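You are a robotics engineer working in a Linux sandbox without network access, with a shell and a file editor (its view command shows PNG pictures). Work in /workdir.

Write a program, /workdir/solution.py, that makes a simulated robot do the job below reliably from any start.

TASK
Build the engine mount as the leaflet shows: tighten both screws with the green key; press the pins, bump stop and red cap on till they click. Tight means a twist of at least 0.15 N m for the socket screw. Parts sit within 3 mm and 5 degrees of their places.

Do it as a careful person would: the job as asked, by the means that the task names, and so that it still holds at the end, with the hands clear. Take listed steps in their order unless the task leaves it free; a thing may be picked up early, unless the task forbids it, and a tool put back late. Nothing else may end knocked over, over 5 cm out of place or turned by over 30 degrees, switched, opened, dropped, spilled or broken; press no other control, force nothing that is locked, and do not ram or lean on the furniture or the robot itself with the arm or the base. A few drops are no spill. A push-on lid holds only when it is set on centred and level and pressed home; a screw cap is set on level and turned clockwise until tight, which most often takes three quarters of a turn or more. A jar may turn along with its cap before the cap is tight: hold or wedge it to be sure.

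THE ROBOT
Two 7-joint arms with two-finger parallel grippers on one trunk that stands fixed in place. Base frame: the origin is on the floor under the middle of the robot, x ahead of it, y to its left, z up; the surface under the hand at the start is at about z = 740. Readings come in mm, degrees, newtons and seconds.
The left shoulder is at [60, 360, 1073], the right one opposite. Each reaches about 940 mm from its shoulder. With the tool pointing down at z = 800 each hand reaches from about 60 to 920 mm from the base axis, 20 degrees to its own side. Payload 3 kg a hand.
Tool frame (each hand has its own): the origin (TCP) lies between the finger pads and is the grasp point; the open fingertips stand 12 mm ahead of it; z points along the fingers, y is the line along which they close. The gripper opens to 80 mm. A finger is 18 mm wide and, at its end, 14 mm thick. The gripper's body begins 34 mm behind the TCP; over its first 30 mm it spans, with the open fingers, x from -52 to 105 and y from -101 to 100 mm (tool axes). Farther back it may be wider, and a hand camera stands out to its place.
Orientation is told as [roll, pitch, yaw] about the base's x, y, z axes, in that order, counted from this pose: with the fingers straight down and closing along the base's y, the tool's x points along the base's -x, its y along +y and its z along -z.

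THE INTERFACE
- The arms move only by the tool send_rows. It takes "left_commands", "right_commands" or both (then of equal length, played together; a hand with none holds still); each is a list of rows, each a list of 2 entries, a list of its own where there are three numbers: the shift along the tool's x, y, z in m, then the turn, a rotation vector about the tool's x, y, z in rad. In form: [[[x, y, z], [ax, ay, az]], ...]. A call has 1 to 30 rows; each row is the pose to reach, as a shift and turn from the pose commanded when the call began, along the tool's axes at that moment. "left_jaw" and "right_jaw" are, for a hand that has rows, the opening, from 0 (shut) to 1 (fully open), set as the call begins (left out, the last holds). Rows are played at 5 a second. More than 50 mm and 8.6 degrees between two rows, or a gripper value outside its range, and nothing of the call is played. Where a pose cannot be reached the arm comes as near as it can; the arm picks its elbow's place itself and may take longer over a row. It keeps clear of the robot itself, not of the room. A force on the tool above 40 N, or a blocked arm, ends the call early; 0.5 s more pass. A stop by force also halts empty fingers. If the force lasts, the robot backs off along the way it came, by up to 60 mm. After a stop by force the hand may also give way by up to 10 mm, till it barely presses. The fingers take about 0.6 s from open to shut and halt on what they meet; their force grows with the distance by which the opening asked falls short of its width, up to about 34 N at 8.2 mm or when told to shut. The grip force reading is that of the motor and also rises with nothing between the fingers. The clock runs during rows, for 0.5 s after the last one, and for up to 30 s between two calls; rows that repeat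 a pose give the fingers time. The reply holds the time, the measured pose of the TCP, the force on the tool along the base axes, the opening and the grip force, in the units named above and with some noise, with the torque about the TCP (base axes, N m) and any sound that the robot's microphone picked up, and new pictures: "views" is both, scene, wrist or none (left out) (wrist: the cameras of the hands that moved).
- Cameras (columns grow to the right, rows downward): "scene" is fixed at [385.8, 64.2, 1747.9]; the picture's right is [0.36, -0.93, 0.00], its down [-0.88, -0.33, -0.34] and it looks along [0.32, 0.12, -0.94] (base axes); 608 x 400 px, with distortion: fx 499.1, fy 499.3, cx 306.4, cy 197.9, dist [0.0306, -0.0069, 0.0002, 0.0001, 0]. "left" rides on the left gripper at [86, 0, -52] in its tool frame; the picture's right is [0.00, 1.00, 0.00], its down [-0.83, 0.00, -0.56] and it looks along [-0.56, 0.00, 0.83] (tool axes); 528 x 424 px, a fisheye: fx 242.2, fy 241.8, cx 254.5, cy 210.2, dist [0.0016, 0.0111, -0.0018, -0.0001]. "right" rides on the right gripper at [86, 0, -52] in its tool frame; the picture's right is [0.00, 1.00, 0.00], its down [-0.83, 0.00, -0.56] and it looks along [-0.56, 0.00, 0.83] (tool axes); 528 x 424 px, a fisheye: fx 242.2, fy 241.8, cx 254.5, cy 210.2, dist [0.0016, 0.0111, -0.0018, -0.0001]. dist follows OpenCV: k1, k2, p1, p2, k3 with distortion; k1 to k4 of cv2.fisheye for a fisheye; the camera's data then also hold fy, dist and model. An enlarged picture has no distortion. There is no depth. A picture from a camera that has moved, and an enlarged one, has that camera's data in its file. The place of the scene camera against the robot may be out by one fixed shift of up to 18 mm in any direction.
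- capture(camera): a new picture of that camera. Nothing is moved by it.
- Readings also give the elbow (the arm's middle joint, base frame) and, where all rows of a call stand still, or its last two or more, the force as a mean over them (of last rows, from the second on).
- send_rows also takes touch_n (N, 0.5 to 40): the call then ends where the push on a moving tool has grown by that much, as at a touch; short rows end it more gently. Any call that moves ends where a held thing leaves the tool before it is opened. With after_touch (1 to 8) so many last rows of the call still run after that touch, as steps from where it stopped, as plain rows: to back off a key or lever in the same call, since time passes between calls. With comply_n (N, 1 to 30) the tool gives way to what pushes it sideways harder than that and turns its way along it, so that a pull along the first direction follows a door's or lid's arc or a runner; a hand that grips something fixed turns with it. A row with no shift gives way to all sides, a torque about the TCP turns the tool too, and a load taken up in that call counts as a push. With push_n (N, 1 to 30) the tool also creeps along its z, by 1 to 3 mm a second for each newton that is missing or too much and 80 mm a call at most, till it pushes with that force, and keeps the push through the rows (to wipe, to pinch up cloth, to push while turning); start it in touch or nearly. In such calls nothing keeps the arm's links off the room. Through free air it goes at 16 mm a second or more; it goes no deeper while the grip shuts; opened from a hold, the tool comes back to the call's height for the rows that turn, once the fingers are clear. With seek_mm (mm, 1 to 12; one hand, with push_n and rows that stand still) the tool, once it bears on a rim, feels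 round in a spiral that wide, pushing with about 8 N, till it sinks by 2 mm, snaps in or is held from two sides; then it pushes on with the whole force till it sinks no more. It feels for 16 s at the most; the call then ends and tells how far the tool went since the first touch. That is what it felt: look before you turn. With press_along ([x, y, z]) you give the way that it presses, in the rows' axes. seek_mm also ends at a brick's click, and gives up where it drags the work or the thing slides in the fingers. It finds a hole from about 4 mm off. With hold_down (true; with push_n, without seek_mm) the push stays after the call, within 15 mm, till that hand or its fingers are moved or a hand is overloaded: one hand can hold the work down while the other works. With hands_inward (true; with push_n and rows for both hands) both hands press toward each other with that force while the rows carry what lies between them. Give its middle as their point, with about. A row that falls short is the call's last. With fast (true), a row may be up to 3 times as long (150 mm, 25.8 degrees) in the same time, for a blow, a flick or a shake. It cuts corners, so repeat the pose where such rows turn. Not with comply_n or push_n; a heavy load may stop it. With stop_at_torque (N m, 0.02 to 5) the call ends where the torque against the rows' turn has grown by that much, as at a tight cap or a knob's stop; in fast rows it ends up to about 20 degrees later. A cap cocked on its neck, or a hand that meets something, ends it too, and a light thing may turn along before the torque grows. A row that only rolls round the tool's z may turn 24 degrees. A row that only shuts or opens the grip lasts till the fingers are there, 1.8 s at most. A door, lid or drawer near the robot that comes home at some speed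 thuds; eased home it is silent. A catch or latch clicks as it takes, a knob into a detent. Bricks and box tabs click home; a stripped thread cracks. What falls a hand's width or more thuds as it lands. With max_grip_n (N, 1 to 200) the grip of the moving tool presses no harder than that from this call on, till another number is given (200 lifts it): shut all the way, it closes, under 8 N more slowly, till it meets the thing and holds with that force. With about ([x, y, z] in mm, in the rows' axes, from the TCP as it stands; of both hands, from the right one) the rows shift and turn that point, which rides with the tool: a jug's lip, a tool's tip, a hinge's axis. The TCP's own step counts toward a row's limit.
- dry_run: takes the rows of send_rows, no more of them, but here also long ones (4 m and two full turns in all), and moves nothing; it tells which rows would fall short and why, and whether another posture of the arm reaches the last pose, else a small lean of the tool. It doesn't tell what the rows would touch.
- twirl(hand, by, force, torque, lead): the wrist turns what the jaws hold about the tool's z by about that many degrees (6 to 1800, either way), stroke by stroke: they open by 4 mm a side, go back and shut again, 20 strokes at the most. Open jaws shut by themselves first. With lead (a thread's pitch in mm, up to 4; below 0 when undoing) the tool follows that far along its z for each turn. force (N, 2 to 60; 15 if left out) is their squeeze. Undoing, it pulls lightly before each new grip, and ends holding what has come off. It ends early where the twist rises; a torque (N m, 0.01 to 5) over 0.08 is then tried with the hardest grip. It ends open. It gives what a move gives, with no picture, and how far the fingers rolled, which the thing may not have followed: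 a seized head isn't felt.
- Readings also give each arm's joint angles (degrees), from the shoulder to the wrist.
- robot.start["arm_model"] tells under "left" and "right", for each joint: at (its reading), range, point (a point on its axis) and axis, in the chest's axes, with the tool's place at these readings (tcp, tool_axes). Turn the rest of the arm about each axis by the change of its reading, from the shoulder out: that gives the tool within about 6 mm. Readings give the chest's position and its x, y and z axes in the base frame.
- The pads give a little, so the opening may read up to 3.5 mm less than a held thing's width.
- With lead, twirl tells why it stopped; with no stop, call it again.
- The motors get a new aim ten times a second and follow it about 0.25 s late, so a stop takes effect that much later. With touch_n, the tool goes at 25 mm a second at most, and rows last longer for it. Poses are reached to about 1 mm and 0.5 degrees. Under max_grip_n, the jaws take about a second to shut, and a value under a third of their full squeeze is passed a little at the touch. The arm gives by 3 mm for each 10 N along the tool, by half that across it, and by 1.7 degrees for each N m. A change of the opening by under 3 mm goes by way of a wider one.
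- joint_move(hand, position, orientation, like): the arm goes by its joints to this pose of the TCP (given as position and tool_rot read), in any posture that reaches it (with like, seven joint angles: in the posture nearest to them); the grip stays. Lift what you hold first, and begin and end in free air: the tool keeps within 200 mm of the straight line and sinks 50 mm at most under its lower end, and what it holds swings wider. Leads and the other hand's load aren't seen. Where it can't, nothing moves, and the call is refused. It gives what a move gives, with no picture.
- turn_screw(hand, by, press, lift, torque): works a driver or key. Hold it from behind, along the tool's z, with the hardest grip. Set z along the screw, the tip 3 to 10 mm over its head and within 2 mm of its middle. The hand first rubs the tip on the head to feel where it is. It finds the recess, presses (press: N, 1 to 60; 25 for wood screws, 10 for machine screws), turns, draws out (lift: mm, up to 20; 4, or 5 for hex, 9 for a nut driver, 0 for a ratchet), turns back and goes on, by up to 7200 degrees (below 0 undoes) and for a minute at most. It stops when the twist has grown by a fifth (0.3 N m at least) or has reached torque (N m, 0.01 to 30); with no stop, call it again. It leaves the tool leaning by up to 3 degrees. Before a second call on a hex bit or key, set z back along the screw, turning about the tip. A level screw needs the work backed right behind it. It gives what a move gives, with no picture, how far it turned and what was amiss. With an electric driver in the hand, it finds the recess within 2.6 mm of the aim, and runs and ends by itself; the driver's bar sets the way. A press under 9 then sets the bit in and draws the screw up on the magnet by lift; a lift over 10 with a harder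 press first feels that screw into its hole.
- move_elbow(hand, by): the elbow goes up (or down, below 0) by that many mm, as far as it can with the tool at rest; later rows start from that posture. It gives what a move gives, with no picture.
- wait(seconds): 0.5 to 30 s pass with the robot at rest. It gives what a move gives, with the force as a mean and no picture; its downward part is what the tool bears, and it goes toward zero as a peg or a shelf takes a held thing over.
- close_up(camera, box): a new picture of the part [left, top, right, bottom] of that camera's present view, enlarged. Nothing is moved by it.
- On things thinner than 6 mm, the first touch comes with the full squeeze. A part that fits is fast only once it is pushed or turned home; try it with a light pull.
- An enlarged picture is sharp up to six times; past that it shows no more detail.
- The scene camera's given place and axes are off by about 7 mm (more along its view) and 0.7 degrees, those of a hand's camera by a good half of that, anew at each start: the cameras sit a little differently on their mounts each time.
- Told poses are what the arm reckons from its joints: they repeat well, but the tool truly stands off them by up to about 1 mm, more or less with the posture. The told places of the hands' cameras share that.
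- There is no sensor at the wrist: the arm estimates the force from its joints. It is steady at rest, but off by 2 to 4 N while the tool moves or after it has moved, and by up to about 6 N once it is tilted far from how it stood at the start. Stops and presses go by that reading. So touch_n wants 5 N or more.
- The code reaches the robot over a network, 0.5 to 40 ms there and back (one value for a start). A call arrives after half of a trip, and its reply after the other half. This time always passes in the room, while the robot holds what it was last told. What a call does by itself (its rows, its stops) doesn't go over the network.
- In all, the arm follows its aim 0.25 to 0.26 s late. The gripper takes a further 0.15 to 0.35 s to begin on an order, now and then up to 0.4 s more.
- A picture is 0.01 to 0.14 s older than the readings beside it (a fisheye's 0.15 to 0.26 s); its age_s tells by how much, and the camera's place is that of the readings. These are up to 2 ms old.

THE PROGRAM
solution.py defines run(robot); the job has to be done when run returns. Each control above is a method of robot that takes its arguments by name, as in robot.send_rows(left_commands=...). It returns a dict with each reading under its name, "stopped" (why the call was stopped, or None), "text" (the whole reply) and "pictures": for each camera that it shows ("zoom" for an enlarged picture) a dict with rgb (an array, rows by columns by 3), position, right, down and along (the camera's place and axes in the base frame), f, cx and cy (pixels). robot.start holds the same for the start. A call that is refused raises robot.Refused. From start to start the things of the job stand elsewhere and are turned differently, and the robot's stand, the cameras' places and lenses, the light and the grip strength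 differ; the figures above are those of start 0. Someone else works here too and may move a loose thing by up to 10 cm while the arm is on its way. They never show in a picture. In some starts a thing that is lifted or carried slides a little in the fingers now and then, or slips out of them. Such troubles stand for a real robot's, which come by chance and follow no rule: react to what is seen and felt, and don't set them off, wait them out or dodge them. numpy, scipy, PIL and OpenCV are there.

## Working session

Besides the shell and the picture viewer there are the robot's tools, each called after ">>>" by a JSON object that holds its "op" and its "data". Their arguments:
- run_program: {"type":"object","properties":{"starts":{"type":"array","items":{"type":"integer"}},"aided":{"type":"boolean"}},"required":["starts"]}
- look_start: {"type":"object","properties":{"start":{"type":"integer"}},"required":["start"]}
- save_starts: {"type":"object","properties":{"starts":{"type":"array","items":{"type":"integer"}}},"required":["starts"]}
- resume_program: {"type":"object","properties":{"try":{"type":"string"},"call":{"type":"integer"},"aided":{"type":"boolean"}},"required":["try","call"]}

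Start 0 reads:
time_s: 0.0
left_position: [476.2, 268.5, 1056.9]
left_tool_rot: [0.0, 0.0, 0.0]
left_contact_force: [0.0, 0.0, 0.0]
left_moment: [0.0, 0.0, 0.0]
left_width: 80.0
left_finger_force: 0.1
left_joint angles: [4.8, -20.2, 7.3, 142.1, 3.0, 58.0, 10.1]
left_elbow: [26.9, 351.9, 1397.9]
right_position: [542.7, -248.1, 1026.8]
right_tool_rot: [0.0, 0.0, 0.0]
right_contact_force: [0.0, 0.0, 0.0]
right_moment: [0.0, 0.0, 0.0]
right_width: 80.0
right_finger_force: 0.0
right_joint angles: [7.5, -5.9, 5.4, 132.4, 0.7, 53.6, 12.5]
right_elbow: [107.8, -346.0, 1395.9]
chest position: [-0.0, -0.0, 1073.0]
chest axes: [[1.0, 0.0004, 0.0], [-0.0004, 1.0, 0.0], [0.0, 0.0, 1.0]]
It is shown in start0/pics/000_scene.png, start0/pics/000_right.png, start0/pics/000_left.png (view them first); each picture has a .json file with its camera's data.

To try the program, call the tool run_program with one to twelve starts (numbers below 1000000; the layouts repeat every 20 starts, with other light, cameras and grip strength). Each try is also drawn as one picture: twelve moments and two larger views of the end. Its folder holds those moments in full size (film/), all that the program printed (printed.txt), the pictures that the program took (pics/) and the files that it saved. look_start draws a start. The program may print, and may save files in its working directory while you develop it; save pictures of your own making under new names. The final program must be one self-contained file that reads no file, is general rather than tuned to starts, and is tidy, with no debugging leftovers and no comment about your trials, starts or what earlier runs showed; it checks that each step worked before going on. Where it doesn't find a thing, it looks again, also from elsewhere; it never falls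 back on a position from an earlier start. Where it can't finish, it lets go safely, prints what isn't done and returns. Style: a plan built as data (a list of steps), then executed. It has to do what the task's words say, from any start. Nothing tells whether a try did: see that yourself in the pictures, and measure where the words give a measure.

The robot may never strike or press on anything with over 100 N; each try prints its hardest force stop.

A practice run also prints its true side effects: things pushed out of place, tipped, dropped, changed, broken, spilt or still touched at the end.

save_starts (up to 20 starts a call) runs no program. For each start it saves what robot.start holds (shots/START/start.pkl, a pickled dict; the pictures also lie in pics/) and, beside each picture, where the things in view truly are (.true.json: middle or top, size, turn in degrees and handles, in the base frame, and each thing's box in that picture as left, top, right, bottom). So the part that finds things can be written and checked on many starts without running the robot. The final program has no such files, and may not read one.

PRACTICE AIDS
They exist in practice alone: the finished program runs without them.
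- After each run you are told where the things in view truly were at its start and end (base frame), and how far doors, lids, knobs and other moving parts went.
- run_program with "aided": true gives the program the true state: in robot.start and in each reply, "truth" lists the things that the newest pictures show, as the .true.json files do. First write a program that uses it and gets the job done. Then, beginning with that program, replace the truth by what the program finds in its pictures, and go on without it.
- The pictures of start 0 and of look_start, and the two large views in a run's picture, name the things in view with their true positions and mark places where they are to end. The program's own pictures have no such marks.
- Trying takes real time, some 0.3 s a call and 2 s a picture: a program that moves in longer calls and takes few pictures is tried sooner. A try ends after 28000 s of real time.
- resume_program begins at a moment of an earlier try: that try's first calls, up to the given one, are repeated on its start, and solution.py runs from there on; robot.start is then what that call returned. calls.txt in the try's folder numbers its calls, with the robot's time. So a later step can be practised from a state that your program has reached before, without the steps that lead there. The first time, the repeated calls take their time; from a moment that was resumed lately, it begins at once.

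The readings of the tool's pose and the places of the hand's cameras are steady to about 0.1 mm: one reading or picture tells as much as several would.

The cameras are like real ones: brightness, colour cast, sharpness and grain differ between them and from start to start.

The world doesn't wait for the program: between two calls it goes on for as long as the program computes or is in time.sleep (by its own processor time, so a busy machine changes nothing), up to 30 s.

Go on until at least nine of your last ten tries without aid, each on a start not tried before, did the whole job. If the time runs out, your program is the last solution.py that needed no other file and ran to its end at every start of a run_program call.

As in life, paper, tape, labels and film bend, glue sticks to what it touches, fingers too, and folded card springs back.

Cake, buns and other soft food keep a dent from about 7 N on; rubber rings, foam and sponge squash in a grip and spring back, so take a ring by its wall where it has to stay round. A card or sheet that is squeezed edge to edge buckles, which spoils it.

```bash
cd /workdir; ls -laR . | head -50; cat start0/pics/*.json; nproc; free -g; python3 -c "import cv2, scipy, numpy; print(cv2.__version__, scipy.__version__, numpy.__version__)"
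```

```text
.:
total 16
drwxr-xr-x  4 agent agent 4096 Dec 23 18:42 .
drwxr-xr-x 22 root  root  4096 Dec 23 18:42 ..
drwxr-xr-x  2 agent agent 4096 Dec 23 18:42 pics
drwxr-xr-x  3 agent agent 4096 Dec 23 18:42 start0

./pics:
total 8
drwxr-xr-x 2 agent agent 4096 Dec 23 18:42 .
drwxr-xr-x 4 agent agent 4096 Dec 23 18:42 ..

./start0:
total 12
drwxr-xr-x 3 agent agent 4096 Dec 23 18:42 .
drwxr-xr-x 4 agent agent 4096 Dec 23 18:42 ..
drwxr-xr-x 2 agent agent 4096 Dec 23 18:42 pics

./start0/pics:
total 1012
drwxr-xr-x 2 agent agent   4096 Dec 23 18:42 .
drwxr-xr-x 3 agent agent   4096 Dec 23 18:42 ..
-rw-r--r-- 1 agent agent    270 Jan  1  1970 000_left.json
-rw-r--r-- 1 agent agent 322456 Jan  1  1970 000_left.png
-rw-r--r-- 1 agent agent    271 Jan  1  1970 000_right.json
-rw-r--r-- 1 agent agent 278994 Jan  1  1970 000_right.png
-rw-r--r-- 1 agent agent    270 Jan  1  1970 000_scene.json
-rw-r--r-- 1 agent agent 407031 Jan  1  1970 000_scene.png
{"position": [390.0, 268.2, 1108.3], "right": [-0.0024, 1.0, 0.0005], "down": [0.8257, 0.0016, 0.5641], "along": [0.5641, 0.0018, -0.8257], "f": 242.2, "cx": 254.5, "cy": 210.2, "fy": 241.8, "dist": [0.0016, 0.0111, -0.0018, -0.0001], "model": "fisheye", "age_s": 0.201}{"position": [456.5, -246.9, 1079.0], "right": [-0.0019, 1.0, 0.0002], "down": [0.8259, 0.0014, 0.5638], "along": [0.5638, 0.0013, -0.8259], "f": 242.2, "cx": 254.5, "cy": 210.2, "fy": 241.8, "dist": [0.0016, 0.0111, -0.0018, -0.0001], "model": "fisheye", "age_s": 0.248}{"position": [385.8, 64.2, 1747.9], "right": [0.3551, -0.9348, 0.0], "down": [-0.8798, -0.3342, -0.3381], "along": [0.316, 0.12, -0.9411], "f": 499.1, "cx": 306.4, "cy": 197.9, "fy": 499.3, "dist": [0.0306, -0.0069, 0.0002, 0.0001, 0], "model": "radial", "age_s": 0.027}2
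               total        used        free      shared  buff/cache   available
Mem:               3           0           3           0           0           3
Swap:              0           0           0
4.12.0 1.16.1 2.3.5
```

View /workdir/start0/pics/000_scene.png

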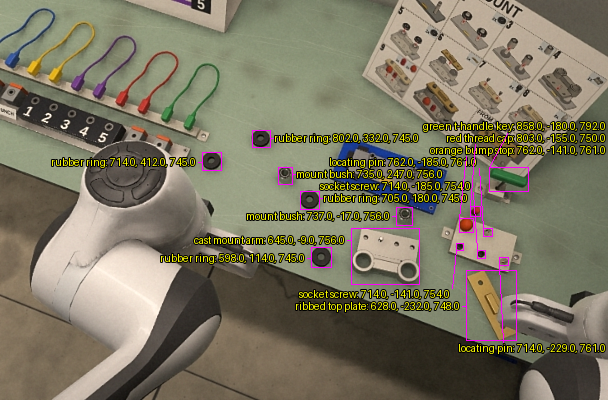

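View /workdir/start0/pics/000_right.png

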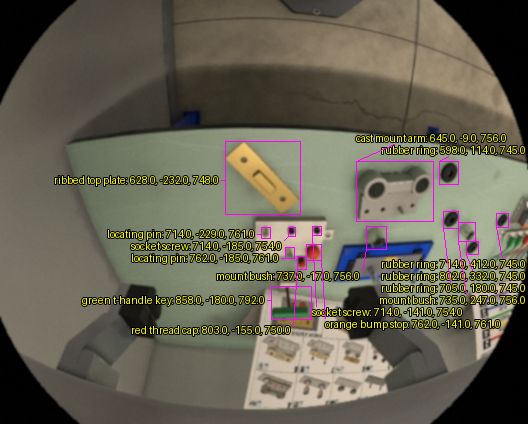

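View /workdir/start0/pics/000_left.png

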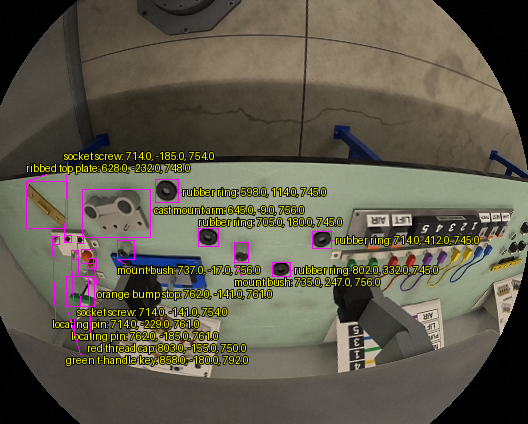

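>>> {"op": "save_starts", "data": {"starts": [0,1,2,3,4,5,6,7,8,9,10,11,12,13,14,15,16,17,18,19]}}

```text
shots/0: start.pkl, pics/000_scene.true.json, pics/000_right.true.json, pics/000_left.true.json
shots/1: start.pkl, pics/000_scene.true.json, pics/000_right.true.json, pics/000_left.true.json
shots/2: start.pkl, pics/000_scene.true.json, pics/000_right.true.json, pics/000_left.true.json
shots/3: start.pkl, pics/000_scene.true.json, pics/000_right.true.json, pics/000_left.true.json
shots/4: start.pkl, pics/000_scene.true.json, pics/000_right.true.json, pics/000_left.true.json
shots/5: start.pkl, pics/000_scene.true.json, pics/000_right.true.json, pics/000_left.true.json
shots/6: start.pkl, pics/000_scene.true.json, pics/000_right.true.json, pics/000_left.true.json
shots/7: start.pkl, pics/000_scene.true.json, pics/000_right.true.json, pics/000_left.true.json
shots/8: start.pkl, pics/000_scene.true.json, pics/000_right.true.json, pics/000_left.true.json
shots/9: start.pkl, pics/000_scene.true.json, pics/000_right.true.json, pics/000_left.true.json
shots/10: start.pkl, pics/000_scene.true.json, pics/000_right.true.json, pics/000_left.true.json
shots/11: start.pkl, pics/000_scene.true.json, pics/000_right.true.json, pics/000_left.true.json
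shots/12: start.pkl, pics/000_scene.true.json, pics/000_right.true.json, pics/000_left.true.json
shots/13: start.pkl, pics/000_scene.true.json, pics/000_right.true.json, pics/000_left.true.json
shots/14: start.pkl, pics/000_scene.true.json, pics/000_right.true.json, pics/000_left.true.json
shots/15: start.pkl, pics/000_scene.true.json, pics/000_right.true.json, pics/000_left.true.json
shots/16: start.pkl, pics/000_scene.true.json, pics/000_right.true.json, pics/000_left.true.json
shots/17: start.pkl, pics/000_scene.true.json, pics/000_right.true.json, pics/000_left.true.json
shots/18: start.pkl, pics/000_scene.true.json, pics/000_right.true.json, pics/000_left.true.json
shots/19: start.pkl, pics/000_scene.true.json, pics/000_right.true.json, pics/000_left.true.json
```

>>> {"op": "look_start", "data": {"start": 1}}

```text
time_s: 0.0
left_position: [535.0, 125.5, 1094.8]
left_tool_rot: [0.0, 0.0, 0.1]
left_contact_force: [0.0, 0.0, 0.0]
left_moment: [0.0, 0.0, 0.0]
left_width: 80.0
left_finger_force: 0.0
left_joint angles: [21.2, -4.0, 5.0, 119.7, 0.4, 64.3, 26.0]
left_elbow: [113.0, 332.1, 1394.0]
right_position: [509.1, -316.7, 1094.2]
right_tool_rot: [0.0, 0.1, -0.1]
right_contact_force: [0.0, 0.0, 0.0]
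right_moment: [0.0, 0.0, 0.0]
right_width: 80.0
right_finger_force: 0.2
right_joint angles: [0.8, -17.7, 4.3, 134.2, 1.5, 63.5, 4.4]
right_elbow: [42.1, -353.8, 1399.1]
chest position: [-0.1, -0.0, 1072.8]
chest axes: [[1.0, 0.0004, 0.0], [-0.0004, 1.0, 0.0], [0.0, 0.0, 1.0]]
pictures: runs/002_start1/pics/000_scene.png, runs/002_start1/pics/000_right.png, runs/002_start1/pics/000_left.png
```

```bash
cd /workdir; ls shots/0 shots/0/pics; python3 -c "
import json
for k in ['scene']:
    d=json.load(open(f'shots/0/pics/000_{k}.true.json'))
    for t in (d if isinstance(d,list) else d.items()): print(t)
"; python3 -c "
import pickle
d=pickle.load(open('/workdir/shots/0/start.pkl','rb'))
for k,v in d.items():
    if k=='pictures':
        for c,p in v.items(): print(c,{a:(b.shape if a=='rgb' else b) for a,b in p.items()})
    else: print(k, repr(v))
"
```

```text
shots/0:
pics
start.pkl

shots/0/pics:
000_left.json
000_left.png
000_left.true.json
000_right.json
000_right.png
000_right.true.json
000_scene.json
000_scene.png
000_scene.true.json
('time_s', 0.0)
('things', [{'name': 'rubber ring', 'centre': [714.0, 412.0, 745.0], 'size': [40.0, 40.0, 10.0], 'yaw': 179.0, 'tilt': 0, 'foot_top_z': [740.0, 750.0], 'box': [202, 152, 221, 170]}, {'name': 'rubber ring', 'centre': [802.0, 332.0, 745.0], 'size': [40.0, 40.0, 10.0], 'yaw': -106.0, 'tilt': 0, 'foot_top_z': [740.0, 750.0], 'box': [252, 130, 270, 147]}, {'name': 'rubber ring', 'centre': [705.0, 180.0, 745.0], 'size': [40.0, 40.0, 10.0], 'yaw': 38.0, 'tilt': 0, 'foot_top_z': [740.0, 750.0], 'box': [300, 191, 319, 209]}, {'name': 'rubber ring', 'centre': [598.0, 114.0, 745.0], 'size': [40.0, 40.0, 10.0], 'yaw': 134.0, 'tilt': 0, 'foot_top_z': [740.0, 750.0], 'box': [311, 247, 331, 267]}, {'name': 'mount bush', 'centre': [737.0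, -17.0, 756.0], 'size': [28.0, 28.0, 32.0], 'yaw': 106.0, 'tilt': 0, 'foot_top_z': [740.0, 772.0], 'box': [396, 207, 412, 225]}, {'name': 'mount bush', 'centre': [735.0, 247.0, 756.0], 'size': [28.0, 28.0, 32.0], 'yaw': 118.0, 'tilt': 0, 'foot_top_z': [740.0, 772.0], 'box': [278, 167, 292, 184]}, {'name': 'cast mount arm', 'centre': [645.0, -9.0, 756.0], 'size': [134.0, 93.0, 32.0], 'yaw': 98.0, 'tilt': 0, 'foot_top_z': [740.0, 772.0], 'box': [351, 228, 419, 284]}, {'name': 'ribbed top plate', 'centre': [628.0, -232.0, 748.0], 'size': [132.0, 38.0, 17.0], 'yaw': 42.0, 'tilt': 0, 'foot_top_z': [740.0, 757.0], 'box': [466, 270, 516, 340]}, {'name': 'socket screw', 'centre': [714.0, -141.0, 754.0], 'size': [13.0, 13.0, 20.0], 'yaw': -90.0, 'tilt': 0, 'foot_top_z': [744.0, 764.0], 'box': [456, 243, 463, 250]}, {'name': 'socket screw', 'centre': [714.0, -185.0, 754.0], 'size': [13.0, 13.0, 20.0], 'yaw': -90.0, 'tilt': 0, 'foot_top_z': [744.0, 764.0], 'box': [477, 250, 485, 258]}, {'name': 'locating pin', 'centre': [714.0, -229.0, 761.0], 'size': [13.0, 13.0, 29.0], 'yaw': -90.0, 'tilt': 0, 'foot_top_z': [746.0, 775.0], 'box': [499, 257, 508, 265]}, {'name': 'locating pin', 'centre': [762.0, -185.0, 761.0], 'size': [13.0, 13.0, 29.0], 'yaw': -90.0, 'tilt': 0, 'foot_top_z': [746.0, 775.0], 'box': [483, 228, 492, 236]}, {'name': 'orange bump stop', 'centre': [762.0, -141.0, 761.0], 'size': [26.0, 26.0, 31.0], 'yaw': -90.0, 'tilt': 0, 'foot_top_z': [746.0, 777.0], 'box': [459, 218, 473, 232]}, {'name': 'red thread cap', 'centre': [803.0, -155.0, 750.0], 'size': [15.0, 15.0, 21.0], 'yaw': 82.0, 'tilt': 0, 'foot_top_z': [740.0, 761.0], 'box': [470, 206, 480, 216]}, {'name': 'green t-handle key', 'centre': [858.0, -180.0, 792.0], 'size': [70.0, 18.0, 96.0], 'yaw': -90.0, 'tilt': 0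, 'foot_top_z': [744.0, 840.0], 'box': [489, 167, 528, 191]}])
stopped None
text 'time_s: 0.0\nleft_position: [476.2, 268.5, 1056.9]\nleft_tool_rot: [0.0, 0.0, 0.0]\nleft_contact_force: [0.0, 0.0, 0.0]\nleft_moment: [0.0, 0.0, 0.0]\nleft_width: 80.0\nleft_finger_force: 0.1\nleft_joint angles: [4.8, -20.2, 7.3, 142.1, 3.0, 58.0, 10.1]\nleft_elbow: [26.9, 351.9, 1397.9]\nright_position: [542.7, -248.1, 1026.8]\nright_tool_rot: [0.0, 0.0, 0.0]\nright_contact_force: [0.0, 0.0, 0.0]\nright_moment: [0.0, 0.0, 0.0]\nright_width: 80.0\nright_finger_force: 0.0\nright_joint angles: [7.5, -5.9, 5.4, 132.4, 0.7, 53.6, 12.5]\nright_elbow: [107.8, -346.0, 1395.9]\nchest position: [-0.0, -0.0, 1073.0]\nchest axes: [[1.0, 0.0004, 0.0], [-0.0004, 1.0, 0.0], [0.0, 0.0, 1.0]]'
time_s 0.0
left_position [476.2, 268.5, 1056.9]
left_tool_rot [0.0, 0.0, 0.0]
left_contact_force [0.0, 0.0, 0.0]
left_moment [0.0, 0.0, 0.0]
left_width 80.0
left_finger_force 0.1
left_joint angles [4.8, -20.2, 7.3, 142.1, 3.0, 58.0, 10.1]
left_elbow [26.9, 351.9, 1397.9]
right_position [542.7, -248.1, 1026.8]
right_tool_rot [0.0, 0.0, 0.0]
right_contact_force [0.0, 0.0, 0.0]
right_moment [0.0, 0.0, 0.0]
right_width 80.0
right_finger_force 0.0
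right_joint angles [7.5, -5.9, 5.4, 132.4, 0.7, 53.6, 12.5]
right_elbow [107.8, -346.0, 1395.9]
chest position [-0.0, -0.0, 1073.0]
chest axes [[1.0, 0.0004, 0.0], [-0.0004, 1.0, 0.0], [0.0, 0.0, 1.0]]
scene {'position': array([ 385.8,   64.2, 1747.9]), 'right': array([ 0.3551, -0.9348,  0.    ]), 'down': array([-0.8798, -0.3342, -0.3381]), 'along': array([ 0.316 ,  0.12  , -0.9411]), 'f': 499.1, 'cx': 306.4, 'cy': 197.9, 'fy': 499.3, 'dist': array([ 0.0306, -0.0069,  0.0002,  0.0001,  0.    ]), 'model': 'radial', 'age_s': 0.027, 'rgb': (400, 608, 3)}
right {'position': array([ 456.5, -246.9, 1079. ]), 'right': array([-1.9e-03,  1.0e+00,  2.0e-04]), 'down': array([0.8259, 0.0014, 0.5638]), 'along': array([ 0.5638,  0.0013, -0.8259]), 'f': 242.2, 'cx': 254.5, 'cy': 210.2, 'fy': 241.8, 'dist': array([ 0.0016,  0.0111, -0.0018, -0.0001]), 'model': 'fisheye', 'age_s': 0.248, 'rgb': (424, 528, 3)}
left {'position': array([ 390. ,  268.2, 1108.3]), 'right': array([-2.4e-03,  1.0e+00,  5.0e-04]), 'down': array([0.8257, 0.0016, 0.5641]), 'along': array([ 0.5641,  0.0018, -0.8257]), 'f': 242.2, 'cx': 254.5, 'cy': 210.2, 'fy': 241.8, 'dist': array([ 0.0016,  0.0111, -0.0018, -0.0001]), 'model': 'fisheye', 'age_s': 0.201, 'rgb': (424, 528, 3)}
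arm_model {'left': {'at': [4.78, -20.21, 7.29, 142.12, 2.98, 57.99, 10.07], 'range': [[-164.0, 164.0], [-99.0, 99.0], [-164.0, 164.0], [6.0, 174.0], [-164.0, 164.0], [-33.0, 179.0], [-209.0, 119.0]], 'point': [[60.0, 360.0, 0.0], [60.0, 360.0, 0.0], [-48.8, 369.1, 296.5], [26.9, 352.3, 324.8], [389.7, 283.6, 191.0], [389.7, 283.6, 191.0], [476.3, 268.2, 84.0]], 'axis': [[0.0, 0.0, -1.0], [0.0833, 0.9965, 0.0], [0.3442, -0.0288, -0.9384], [0.2014, 0.9785, 0.0438], [-0.8348, 0.148, 0.5303], [0.1745, 0.9847, -0.0002], [0.0003, 0.0002, 1.0]], 'slides': [False, False, False, False, False, False, False], 'tcp': [476.3, 268.2, -16.0], 'tool_axes': [[-1.0, -0.0004, 0.0003], [-0.0004, 1.0, -0.0002], [-0.0003, -0.0002, -1.0]]}, 'right': {'at': [7.55, -5.95, 5.43, 132.39, 0.69, 53.56, 12.54], 'range': [[-164.0, 164.0], [-99.0, 99.0], [-164.0, 164.0], [6.0, 174.0], [-164.0, 164.0], [-33.0, 179.0], [-209.0, 119.0]], 'point': [[60.0, -360.0, 0.0], [60.0, -360.0, 0.0], [27.5, -364.3, 314.3], [107.5, -345.8, 322.8], [456.6, -267.2, 160.9], [456.6, -267.2, 160.9], [542.4, -248.1, 53.9]], 'axis': [[0.0, 0.0, 1.0], [-0.1313, 0.9913, 0.0], [-0.1027, -0.0136, 0.9946], [-0.2241, 0.9745, -0.0098], [0.785, 0.1745, -0.5944], [-0.2171, 0.9761, -0.0002], [-0.0005, -0.0003, -1.0]], 'slides': [False, False, False, False, False, False, False], 'tcp': [542.4, -248.2, -46.1], 'tool_axes': [[-1.0, 0.0, 0.0005], [0.0, 1.0, -0.0003], [-0.0005, -0.0003, -1.0]]}}
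```

View /workdir/runs/002_start1/pics/000_scene.png

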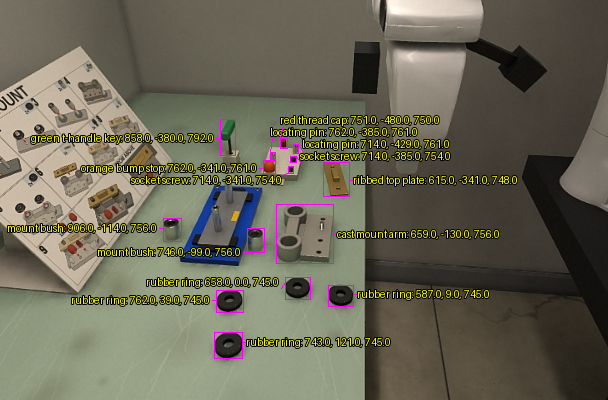

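```bash
cd /workdir; mkdir -p tmp; cat > tmp/mont.py <<'E'
import pickle, numpy as np, cv2, json
for part in range(4):
    ims=[]
    for s in range(part*6,min(20,part*6+6)):
        d=pickle.load(open(f'shots/{s}/start.pkl','rb'))
        im=d['pictures']['scene']['rgb'][:,:,::-1].copy()
        im=cv2.resize(im,(608,400))
        cv2.putText(im,str(s),(5,25),0,1,(0,0,255),2)
        ims.append(im)
    while len(ims)<6: ims.append(np.zeros_like(ims[0]))
    cv2.imwrite(f'tmp/m{part}.png',np.vstack([np.hstack(ims[:3]),np.hstack(ims[3:])]))
for s in range(20):
    d=pickle.load(open(f'shots/{s}/start.pkl','rb'))
    p=d['pictures']['scene']
    print(s,p['position'],p['along'],p['f'],p['rgb'].shape,d['pictures']['left']['f'],d['pictures']['left']['rgb'].shape,d['pictures']['left']['model'],d['left_position'],d['right_position'],d['chest position'])
E
python3 tmp/mont.py
```

```text
0 [ 385.8   64.2 1747.9] [ 0.316   0.12   -0.9411] 499.1 (400, 608, 3) 242.2 (424, 528, 3) fisheye [476.2, 268.5, 1056.9] [542.7, -248.1, 1026.8] [-0.0, -0.0, 1073.0]
1 [ 581.6  543.2 1315.8] [ 0.092  -0.8161 -0.5706] 469.8 (400, 608, 3) 242.2 (424, 528, 3) fisheye [535.0, 125.5, 1094.8] [509.1, -316.7, 1094.2] [-0.1, -0.0, 1072.8]
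2 [ 440.2 -301.6 1745.9] [ 0.2258  0.1226 -0.9664] 491.2 (400, 608, 3) 242.2 (424, 528, 3) fisheye [560.9, 147.4, 1026.6] [418.2, -355.9, 1068.5] [-0.0, -0.0, 1073.0]
3 [ 533.9 -530.2 1586.7] [ 0.2598  0.5062 -0.8224] 475.9 (400, 608, 3) 242.2 (424, 528, 3) fisheye [500.8, 136.7, 1040.9] [549.0, -307.2, 1042.8] [0.0, -0.1, 1073.1]
4 [ 352.6  212.  1570. ] [ 0.3868 -0.3921 -0.8346] 474.1 (400, 608, 3) 242.2 (424, 528, 3) fisheye [406.7, 53.8, 1072.5] [546.7, -334.0, 1011.9] [0.1, -0.0, 1073.0]
5 [ 581.5  111.8 1727.7] [ 0.168  -0.1894 -0.9674] 524.8 (400, 608, 3) 242.2 (424, 528, 3) fisheye [553.6, 123.7, 1088.0] [526.1, -260.6, 1022.1] [-0.1, -0.0, 1073.0]
6 [ 481.4  -17.1 1776.5] [ 0.1934  0.0216 -0.9809] 520.0 (400, 608, 3) 242.2 (424, 528, 3) fisheye [557.9, 271.7, 1092.7] [578.8, -264.0, 1041.5] [0.0, -0.1, 1073.0]
7 [ 558.4 -136.7 1759. ] [ 0.1548  0.0216 -0.9877] 479.5 (400, 608, 3) 242.2 (424, 528, 3) fisheye [516.9, 159.4, 1066.0] [517.2, -339.4, 1020.7] [0.1, 0.0, 1072.9]
8 [ 537.9  158.7 1734.2] [ 0.2052 -0.3036 -0.9304] 535.5 (400, 608, 3) 242.2 (424, 528, 3) fisheye [625.8, 157.2, 993.1] [602.9, -297.0, 1088.4] [-0.0, 0.0, 1072.9]
9 [ 632.5 -547.1 1551.4] [ 0.1421  0.5846 -0.7988] 418.7 (400, 608, 3) 242.2 (424, 528, 3) fisheye [475.6, 192.7, 1038.1] [536.5, -290.7, 1096.3] [0.0, 0.1, 1072.9]
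10 [ 698.8  589.2 1415.9] [ 0.0024 -0.7296 -0.6839] 413.8 (400, 608, 3) 242.2 (424, 528, 3) fisheye [553.9, 113.2, 1032.0] [477.4, -368.8, 1072.7] [-0.0, 0.1, 1072.9]
11 [ 406.5  704.5 1370.8] [ 0.3093 -0.6996 -0.6442] 503.6 (400, 608, 3) 242.2 (424, 528, 3) fisheye [640.7, 239.8, 1036.4] [518.6, -214.8, 1027.4] [-0.1, 0.1, 1073.1]
12 [ 425.8  804.7 1046.6] [ 0.299  -0.9283 -0.2211] 510.7 (400, 608, 3) 242.2 (424, 528, 3) fisheye [582.9, 246.6, 1001.7] [577.2, -189.2, 1035.1] [0.2, 0.0, 1073.2]
13 [ 439.1 -248.  1742.8] [ 0.2724  0.1682 -0.9474] 535.5 (400, 608, 3) 242.2 (424, 528, 3) fisheye [651.3, 138.5, 1020.3] [470.9, -339.8, 1066.2] [-0.1, 0.2, 1073.1]
14 [ -60.2  -32.2 1514.7] [ 0.772 -0.239 -0.589] 266.3 (400, 608, 3) 242.2 (424, 528, 3) fisheye [610.4, 217.6, 994.7] [559.7, -284.0, 998.0] [0.2, 0.2, 1073.0]
15 [ 575.8 -277.2 1772. ] [ 0.0935  0.2446 -0.9651] 460.9 (400, 608, 3) 242.2 (424, 528, 3) fisheye [554.7, 260.5, 1086.5] [590.1, -213.9, 1098.2] [0.0, -0.2, 1073.1]
16 [ 479.9  617.3 1360.4] [ 0.2072 -0.7784 -0.5926] 473.7 (400, 608, 3) 242.2 (424, 528, 3) fisheye [535.8, 130.1, 1010.5] [491.1, -238.7, 1011.9] [0.2, -0.0, 1073.1]
17 [ 512.8 -198.5 1814.8] [ 0.2586  0.1149 -0.9591] 441.6 (400, 608, 3) 242.2 (424, 528, 3) fisheye [491.2, 160.4, 1054.9] [551.8, -273.7, 1083.1] [0.0, 0.0, 1073.1]
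18 [ 655.3  528.2 1684.2] [ 0.0252 -0.4841 -0.8747] 416.5 (400, 608, 3) 242.2 (424, 528, 3) fisheye [559.1, 249.2, 1041.2] [621.7, -246.4, 1085.3] [0.1, 0.1, 1073.0]
19 [ 707.2  917.6 1050.9] [ 0.0069 -0.9714 -0.2373] 506.6 (400, 608, 3) 242.2 (424, 528, 3) fisheye [440.2, 269.7, 1053.4] [512.1, -190.0, 1038.0] [-0.1, -0.1, 1073.0]
```

View /workdir/tmp/m0.png

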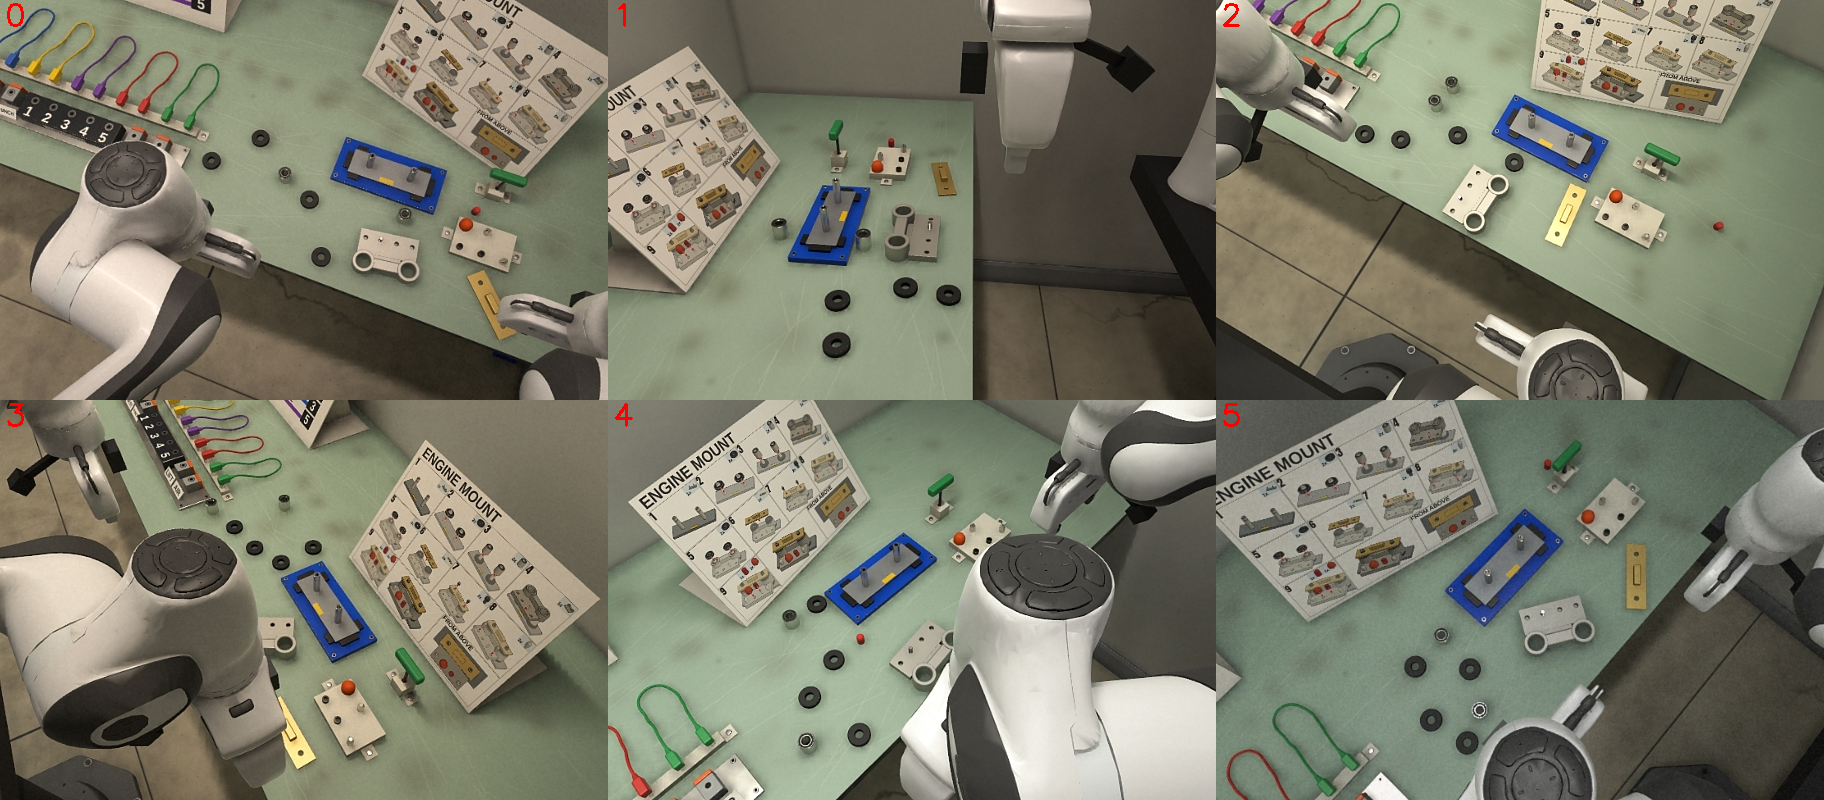

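View /workdir/tmp/m1.png

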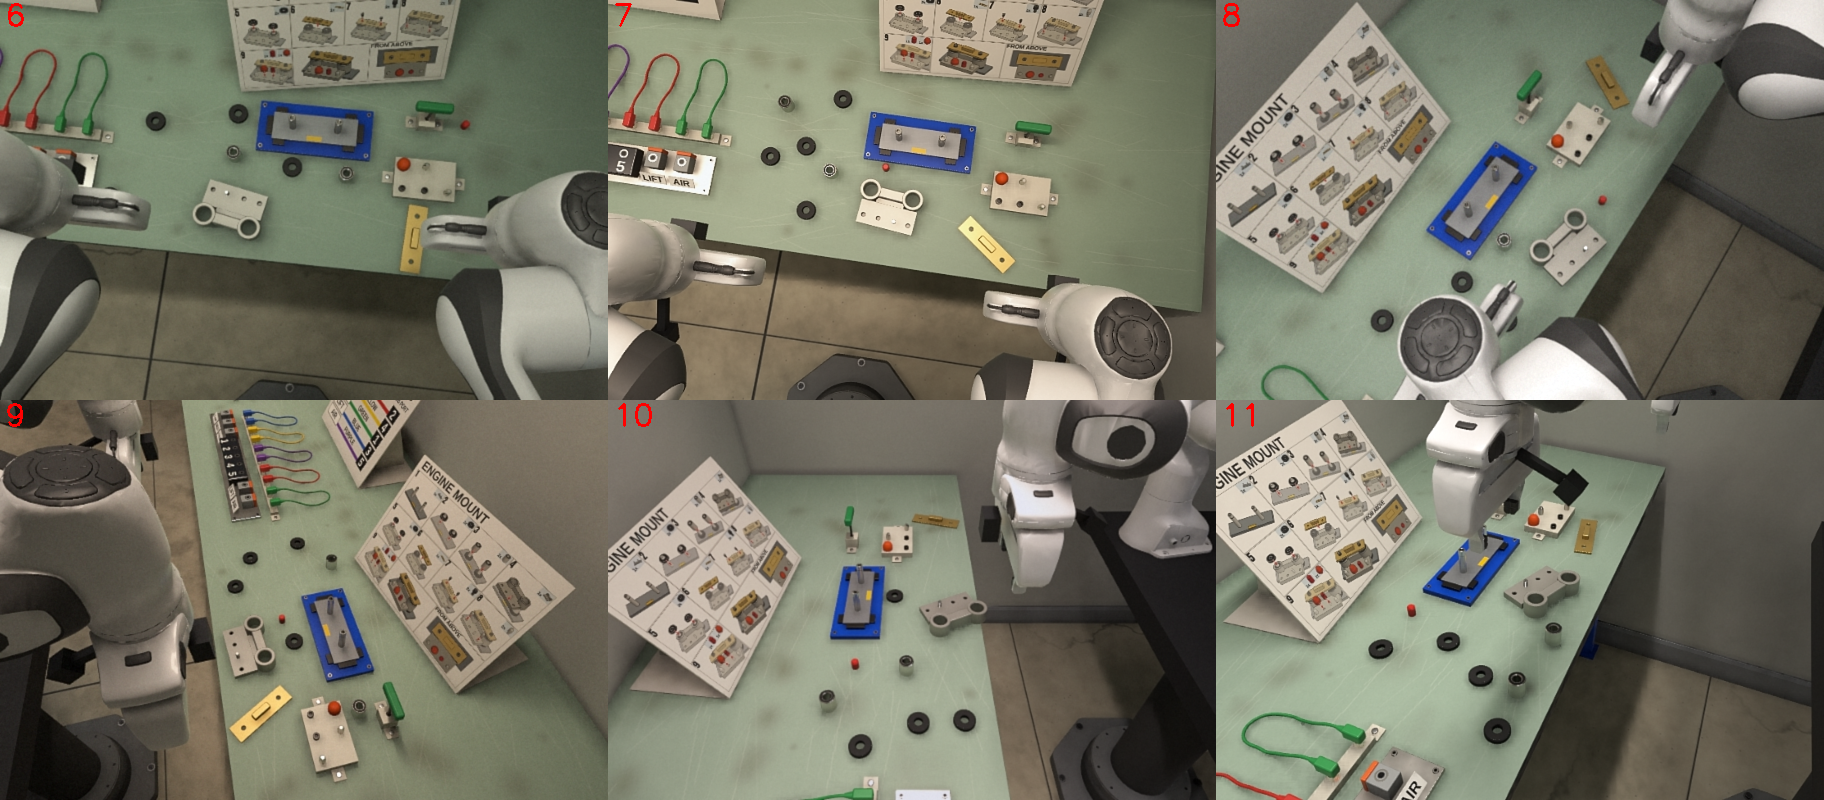

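View /workdir/tmp/m2.png

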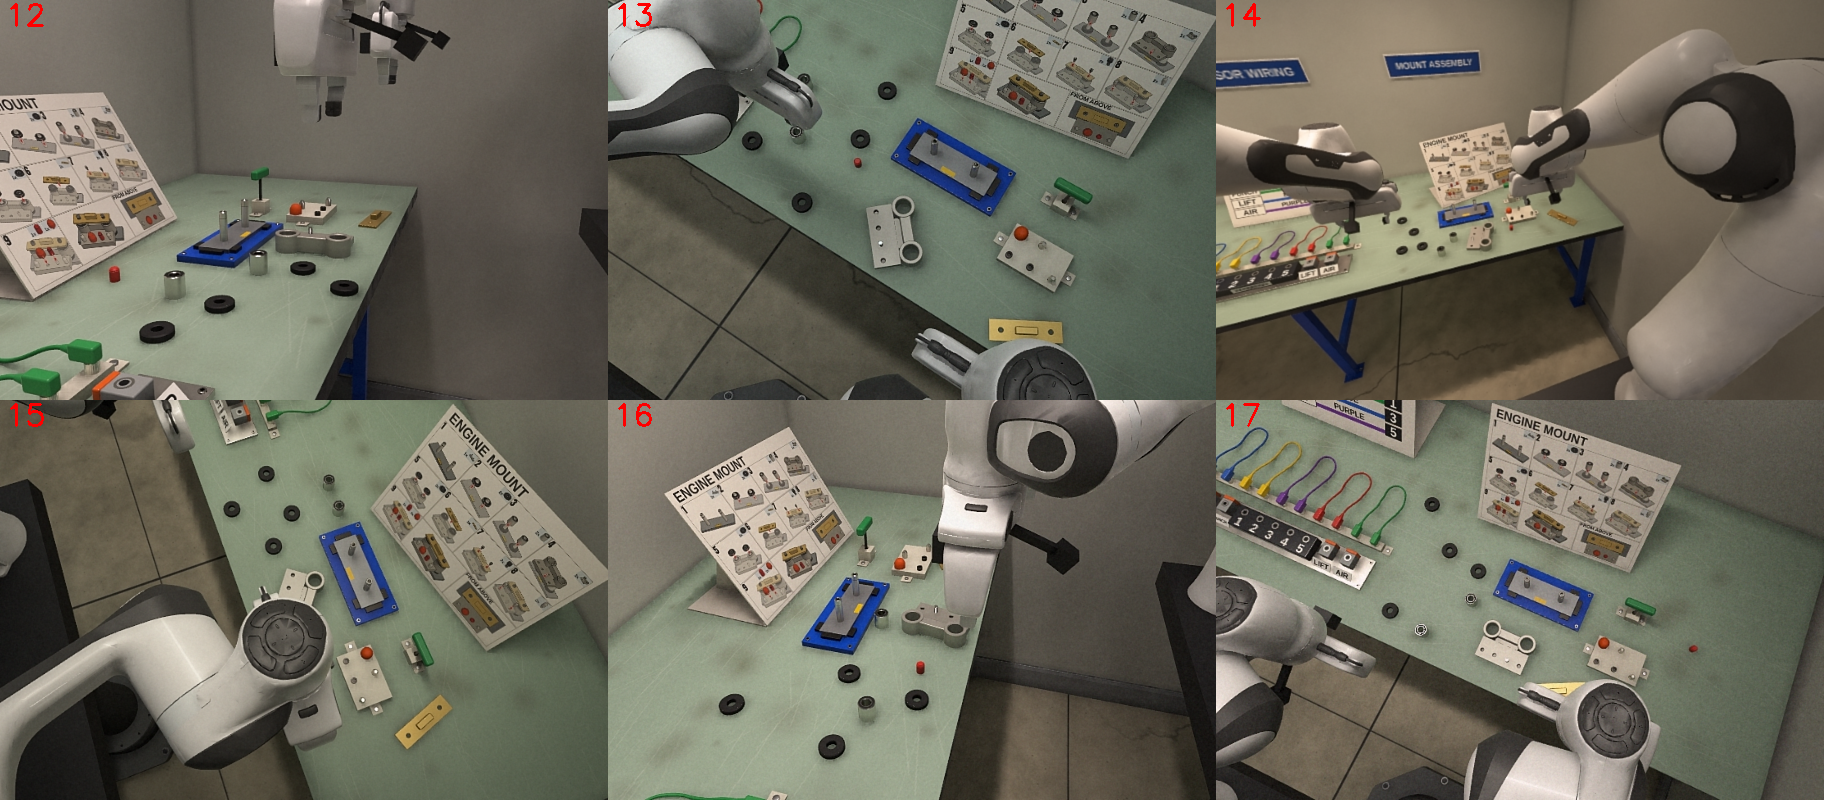

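```bash
cd /workdir; cat > tmp/tr.py <<'E'
import json
for s in range(20):
    allt={}
    for k in ['scene','left','right']:
        d=json.load(open(f'shots/{s}/pics/000_{k}.true.json'))
        for t in d['things']:
            allt[(t['name'],tuple(t['centre']))]=t
    print(s, len(allt), ' | '.join(f"{k[0].split()[-1]} {int(k[1][0])},{int(k[1][1])}" + (f" y{int(t['yaw'])}" if k[0].split()[-1] in('arm','plate','key') else '')+(f" TILT{t['tilt']}" if t['tilt'] else '') for k,t in sorted(allt.items())))
E
python3 tmp/tr.py
```

```text
0 15 arm 645,-9 y98 | key 858,-180 y-90 | pin 714,-229 | pin 762,-185 | bush 735,247 | bush 737,-17 | stop 762,-141 | cap 803,-155 | plate 628,-232 y42 | ring 598,114 | ring 705,180 | ring 714,412 | ring 802,332 | screw 714,-185 | screw 714,-141
1 16 arm 659,-130 y-90 | plug 770,283 | key 858,-380 y-90 | pin 714,-429 | pin 762,-385 | bush 746,-99 | bush 906,-114 | stop 762,-341 | cap 751,-480 | plate 615,-341 y-79 | ring 587,9 | ring 658,0 | ring 743,121 | ring 762,39 | screw 714,-385 | screw 714,-341
2 16 arm 624,-91 y177 | plug 770,283 | plug 770,337 | pin 714,-429 | pin 762,-385 | bush 767,94 | bush 821,84 | stop 762,-341 | cap 809,-550 | plate 684,-268 y-176 | ring 635,195 | ring 662,120 | ring 729,18 | ring 733,-119 | screw 714,-385 | screw 714,-341
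3 15 arm 671,-63 y151 | key 858,-280 y-90 | pin 714,-329 | pin 762,-285 | bush 713,327 | bush 874,255 | stop 762,-241 | cap 651,144 | plate 630,-257 y92 | ring 738,249 | ring 754,166 | ring 788,98 | ring 873,104 | screw 714,-285 | screw 714,-241
4 16 arm 620,-95 y97 | key 858,-380 y-90 | pin 714,-429 | pin 762,-385 | bush 646,170 | bush 863,43 | foot 818,-160 | stop 762,-341 | cap 736,-26 | plate 624,-410 y-83 | ring 599,98 | ring 714,116 | ring 740,37 | ring 862,-19 | screw 714,-385 | screw 714,-341
5 16 arm 666,-85 y57 | key 858,-330 y-90 | pin 714,-379 | pin 762,-335 | bush 665,123 | bush 809,71 | foot 818,-110 | stop 762,-291 | cap 900,-329 | plate 616,-266 y129 | ring 645,180 | ring 720,194 | ring 731,81 | ring 810,145 | screw 714,-335 | screw 714,-291
6 16 arm 638,136 y79 | plug 770,433 | key 858,-230 y-90 | pin 714,-279 | pin 762,-235 | bush 731,-80 | bush 750,145 | stop 762,-191 | cap 860,-311 | plate 620,-223 y176 | ring 640,378 | ring 738,28 | ring 805,314 | ring 839,149 | screw 714,-235 | screw 714,-191
7 16 arm 670,-65 y-96 | plug 770,333 | key 858,-330 y-90 | pin 714,-379 | pin 762,-335 | bush 726,67 | bush 859,187 | stop 762,-291 | cap 753,-46 | plate 622,-279 y-127 | ring 638,106 | ring 742,202 | ring 775,131 | ring 891,70 | screw 714,-335 | screw 714,-291
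8 16 arm 629,-119 y-102 | plug 770,333 | plug 770,387 | pin 714,-379 | pin 762,-335 | bush 728,187 | bush 731,-58 | stop 762,-291 | cap 622,-237 | plate 756,-480 y-32 | ring 646,58 | ring 648,221 | ring 754,47 | ring 831,183 | screw 714,-335 | screw 714,-291
9 16 arm 622,-56 y-85 | plug 770,383 | key 858,-280 y-90 | pin 714,-329 | pin 762,-285 | bush 809,-252 | bush 865,138 | stop 762,-241 | cap 708,1 | plate 622,-207 y30 | ring 617,128 | ring 668,214 | ring 722,-62 | ring 800,237 | screw 714,-285 | screw 714,-241
10 16 arm 609,-63 y25 | plug 770,333 | plug 770,387 | pin 714,-379 | pin 762,-335 | bush 710,86 | bush 849,164 | stop 762,-291 | cap 810,76 | plate 631,-443 y-16 | ring 607,196 | ring 688,201 | ring 739,-124 | ring 785,243 | screw 714,-335 | screw 714,-291
11 16 arm 658,14 y68 | plug 770,433 | plug 770,487 | pin 714,-279 | pin 762,-235 | bush 594,124 | bush 607,252 | stop 762,-191 | cap 855,166 | plate 643,-210 y-78 | ring 602,332 | ring 671,250 | ring 757,204 | ring 852,265 | screw 714,-235 | screw 714,-191
12 16 arm 671,-33 y2 | plug 770,433 | key 858,-230 y-90 | pin 714,-279 | pin 762,-235 | bush 723,109 | bush 799,224 | stop 762,-191 | cap 914,204 | plate 601,-250 y84 | ring 579,140 | ring 659,84 | ring 723,242 | ring 758,332 | screw 714,-235 | screw 714,-191
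13 16 arm 637,-87 y-139 | plug 770,333 | plug 770,387 | pin 714,-379 | pin 762,-335 | bush 707,188 | bush 812,245 | stop 762,-291 | cap 722,54 | plate 611,-384 y-60 | ring 597,101 | ring 651,263 | ring 770,80 | ring 892,94 | screw 714,-335 | screw 714,-291
14 16 arm 706,-97 y162 | plug 820,383 | plug 820,437 | pin 764,-329 | pin 812,-285 | bush 672,55 | bush 732,5 | stop 812,-241 | cap 718,-224 | plate 721,-453 y-145 | ring 733,123 | ring 735,195 | ring 825,153 | ring 913,201 | screw 764,-285 | screw 764,-241
15 16 arm 669,-20 y-127 | plug 770,433 | key 858,-230 y-90 | pin 714,-279 | pin 762,-235 | bush 834,151 | bush 837,223 | stop 762,-191 | cap 589,-171 | plate 822,-365 y19 | ring 598,244 | ring 659,120 | ring 706,305 | ring 728,184 | screw 714,-235 | screw 714,-191
16 16 arm 630,-116 y-10 | plug 770,333 | key 858,-330 y-90 | pin 714,-379 | pin 762,-335 | bush 692,133 | bush 742,-94 | stop 762,-291 | cap 634,15 | plate 619,-371 y-153 | ring 622,85 | ring 723,207 | ring 754,56 | ring 915,171 | screw 714,-335 | screw 714,-291
17 16 arm 659,-80 y-90 | plug 770,333 | key 858,-330 y-90 | pin 714,-379 | pin 762,-335 | bush 611,120 | bush 729,45 | stop 762,-291 | cap 840,-491 | plate 615,-236 y-64 | ring 625,220 | ring 807,66 | ring 828,158 | ring 926,260 | screw 714,-335 | screw 714,-291
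18 16 arm 659,56 y-87 | plug 770,433 | key 858,-230 y-90 | pin 714,-279 | pin 762,-235 | bush 814,389 | bush 880,324 | stop 762,-191 | cap 706,-58 | plate 832,-394 y-168 | ring 629,232 | ring 680,338 | ring 782,169 | ring 784,260 | screw 714,-235 | screw 714,-191
19 15 arm 673,70 y-3 | key 858,-180 y-90 | pin 714,-229 | pin 762,-185 | bush 704,214 | bush 876,432 | stop 762,-141 | cap 671,-65 | plate 589,-225 y95 | ring 610,201 | ring 695,354 | ring 741,285 | ring 833,259 | screw 714,-185 | screw 714,-141
```

```bash
cd /workdir; cat > solution.py <<'E'
import numpy as np, cv2
def run(robot):
    def save(n,p): cv2.imwrite(n+'.png',p['rgb'][:,:,::-1])
    r=robot.close_up(camera='scene',box=[10,0,280,230]); print(r['text']); print({k:v for k,v in r['pictures']['zoom'].items() if k!='rgb'}, r['pictures']['zoom']['rgb'].shape)
    for b in ([30,60,150,150],[110,0,250,110],[60,130,180,225],[150,50,270,160]):
        r=robot.close_up(camera='scene',box=b)
    r=robot.close_up(camera='scene',box=[205,120,345,230])
    r=robot.close_up(camera='scene',box=[300,60,420,170])
E
```

```text
(no output)
```

>>> {"op": "run_program", "data": {"starts": [4]}}

```text
start 4: the program ran to its end; ended at 0 s after 7 calls; force stops 0; side effects: none; picture: runs/003_start4/film.png
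truly, at the start (base frame, mm): rubber ring middle [599.0, 98.0, 745.0], turned -104.0 degrees; rubber ring middle [740.0, 37.0, 745.0], turned -41.0 degrees; rubber ring middle [714.0, 116.0, 745.0], turned 124.0 degrees; rubber ring middle [862.0, -19.0, 745.0], turned -73.0 degrees; mount bush middle [863.0, 43.0, 756.0], turned -100.0 degrees; mount bush middle [646.0, 170.0, 756.0], turned -119.0 degrees; cast mount arm middle [620.0, -95.0, 756.0], turned 97.0 degrees; ribbed top plate middle [624.0, -410.0, 748.0], turned -83.0 degrees; socket screw middle [714.0, -341.0, 754.0], turned -90.0 degrees; socket screw middle [714.0, -385.0, 754.0], turned -90.0 degrees; locating pin middle [714.0, -429.0, 761.0], turned -90.0 degrees; locating pin middle [762.0, -385.0, 761.0], turned -90.0 degrees; orange bump stop middle [762.0, -341.0, 761.0], turned -90.0 degrees; red thread cap middle [736.0, -26.0, 750.0], turned -39.0 degrees; green t-handle key middle [858.0, -380.0, 792.0], turned -90.0 degrees; mount foot middle [818.0, -160.0, 782.0], turned -90.0 degrees
truly, at the end (base frame, mm): rubber ring middle [599.0, 98.0, 745.0], turned -104.0 degrees; rubber ring middle [740.0, 37.0, 745.0], turned -41.0 degrees; rubber ring middle [714.0, 116.0, 745.0], turned 124.0 degrees; rubber ring middle [862.0, -19.0, 745.0], turned -73.0 degrees; mount bush middle [863.0, 43.0, 756.0], turned -100.0 degrees; mount bush middle [646.0, 170.0, 756.0], turned -119.0 degrees; cast mount arm middle [620.0, -95.0, 756.0], turned 97.0 degrees; ribbed top plate middle [624.0, -410.0, 748.0], turned -83.0 degrees; socket screw middle [714.0, -341.0, 754.0], turned -90.0 degrees; socket screw middle [714.0, -385.0, 754.0], turned -90.0 degrees; locating pin middle [714.0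, -429.0, 761.0], turned -90.0 degrees; locating pin middle [762.0, -385.0, 761.0], turned -90.0 degrees; orange bump stop middle [762.0, -341.0, 761.0], turned -90.0 degrees; red thread cap middle [736.0, -26.0, 750.0], turned -39.0 degrees; green t-handle key middle [858.0, -380.0, 792.0], turned -90.0 degrees; mount foot middle [818.0, -160.0, 782.0], turned -90.0 degrees
1.73 times; it has an f, cx and cy of its own
{'position': array([ 352.6,  212. , 1570. ]), 'right': array([-0.7119, -0.7023,  0.    ]), 'down': array([-0.5861,  0.5942, -0.5508]), 'along': array([ 0.3868, -0.3921, -0.8346]), 'f': 821.4, 'cx': 538.1, 'cy': 341.0, 'age_s': 0.049} (397, 608, 3)
```

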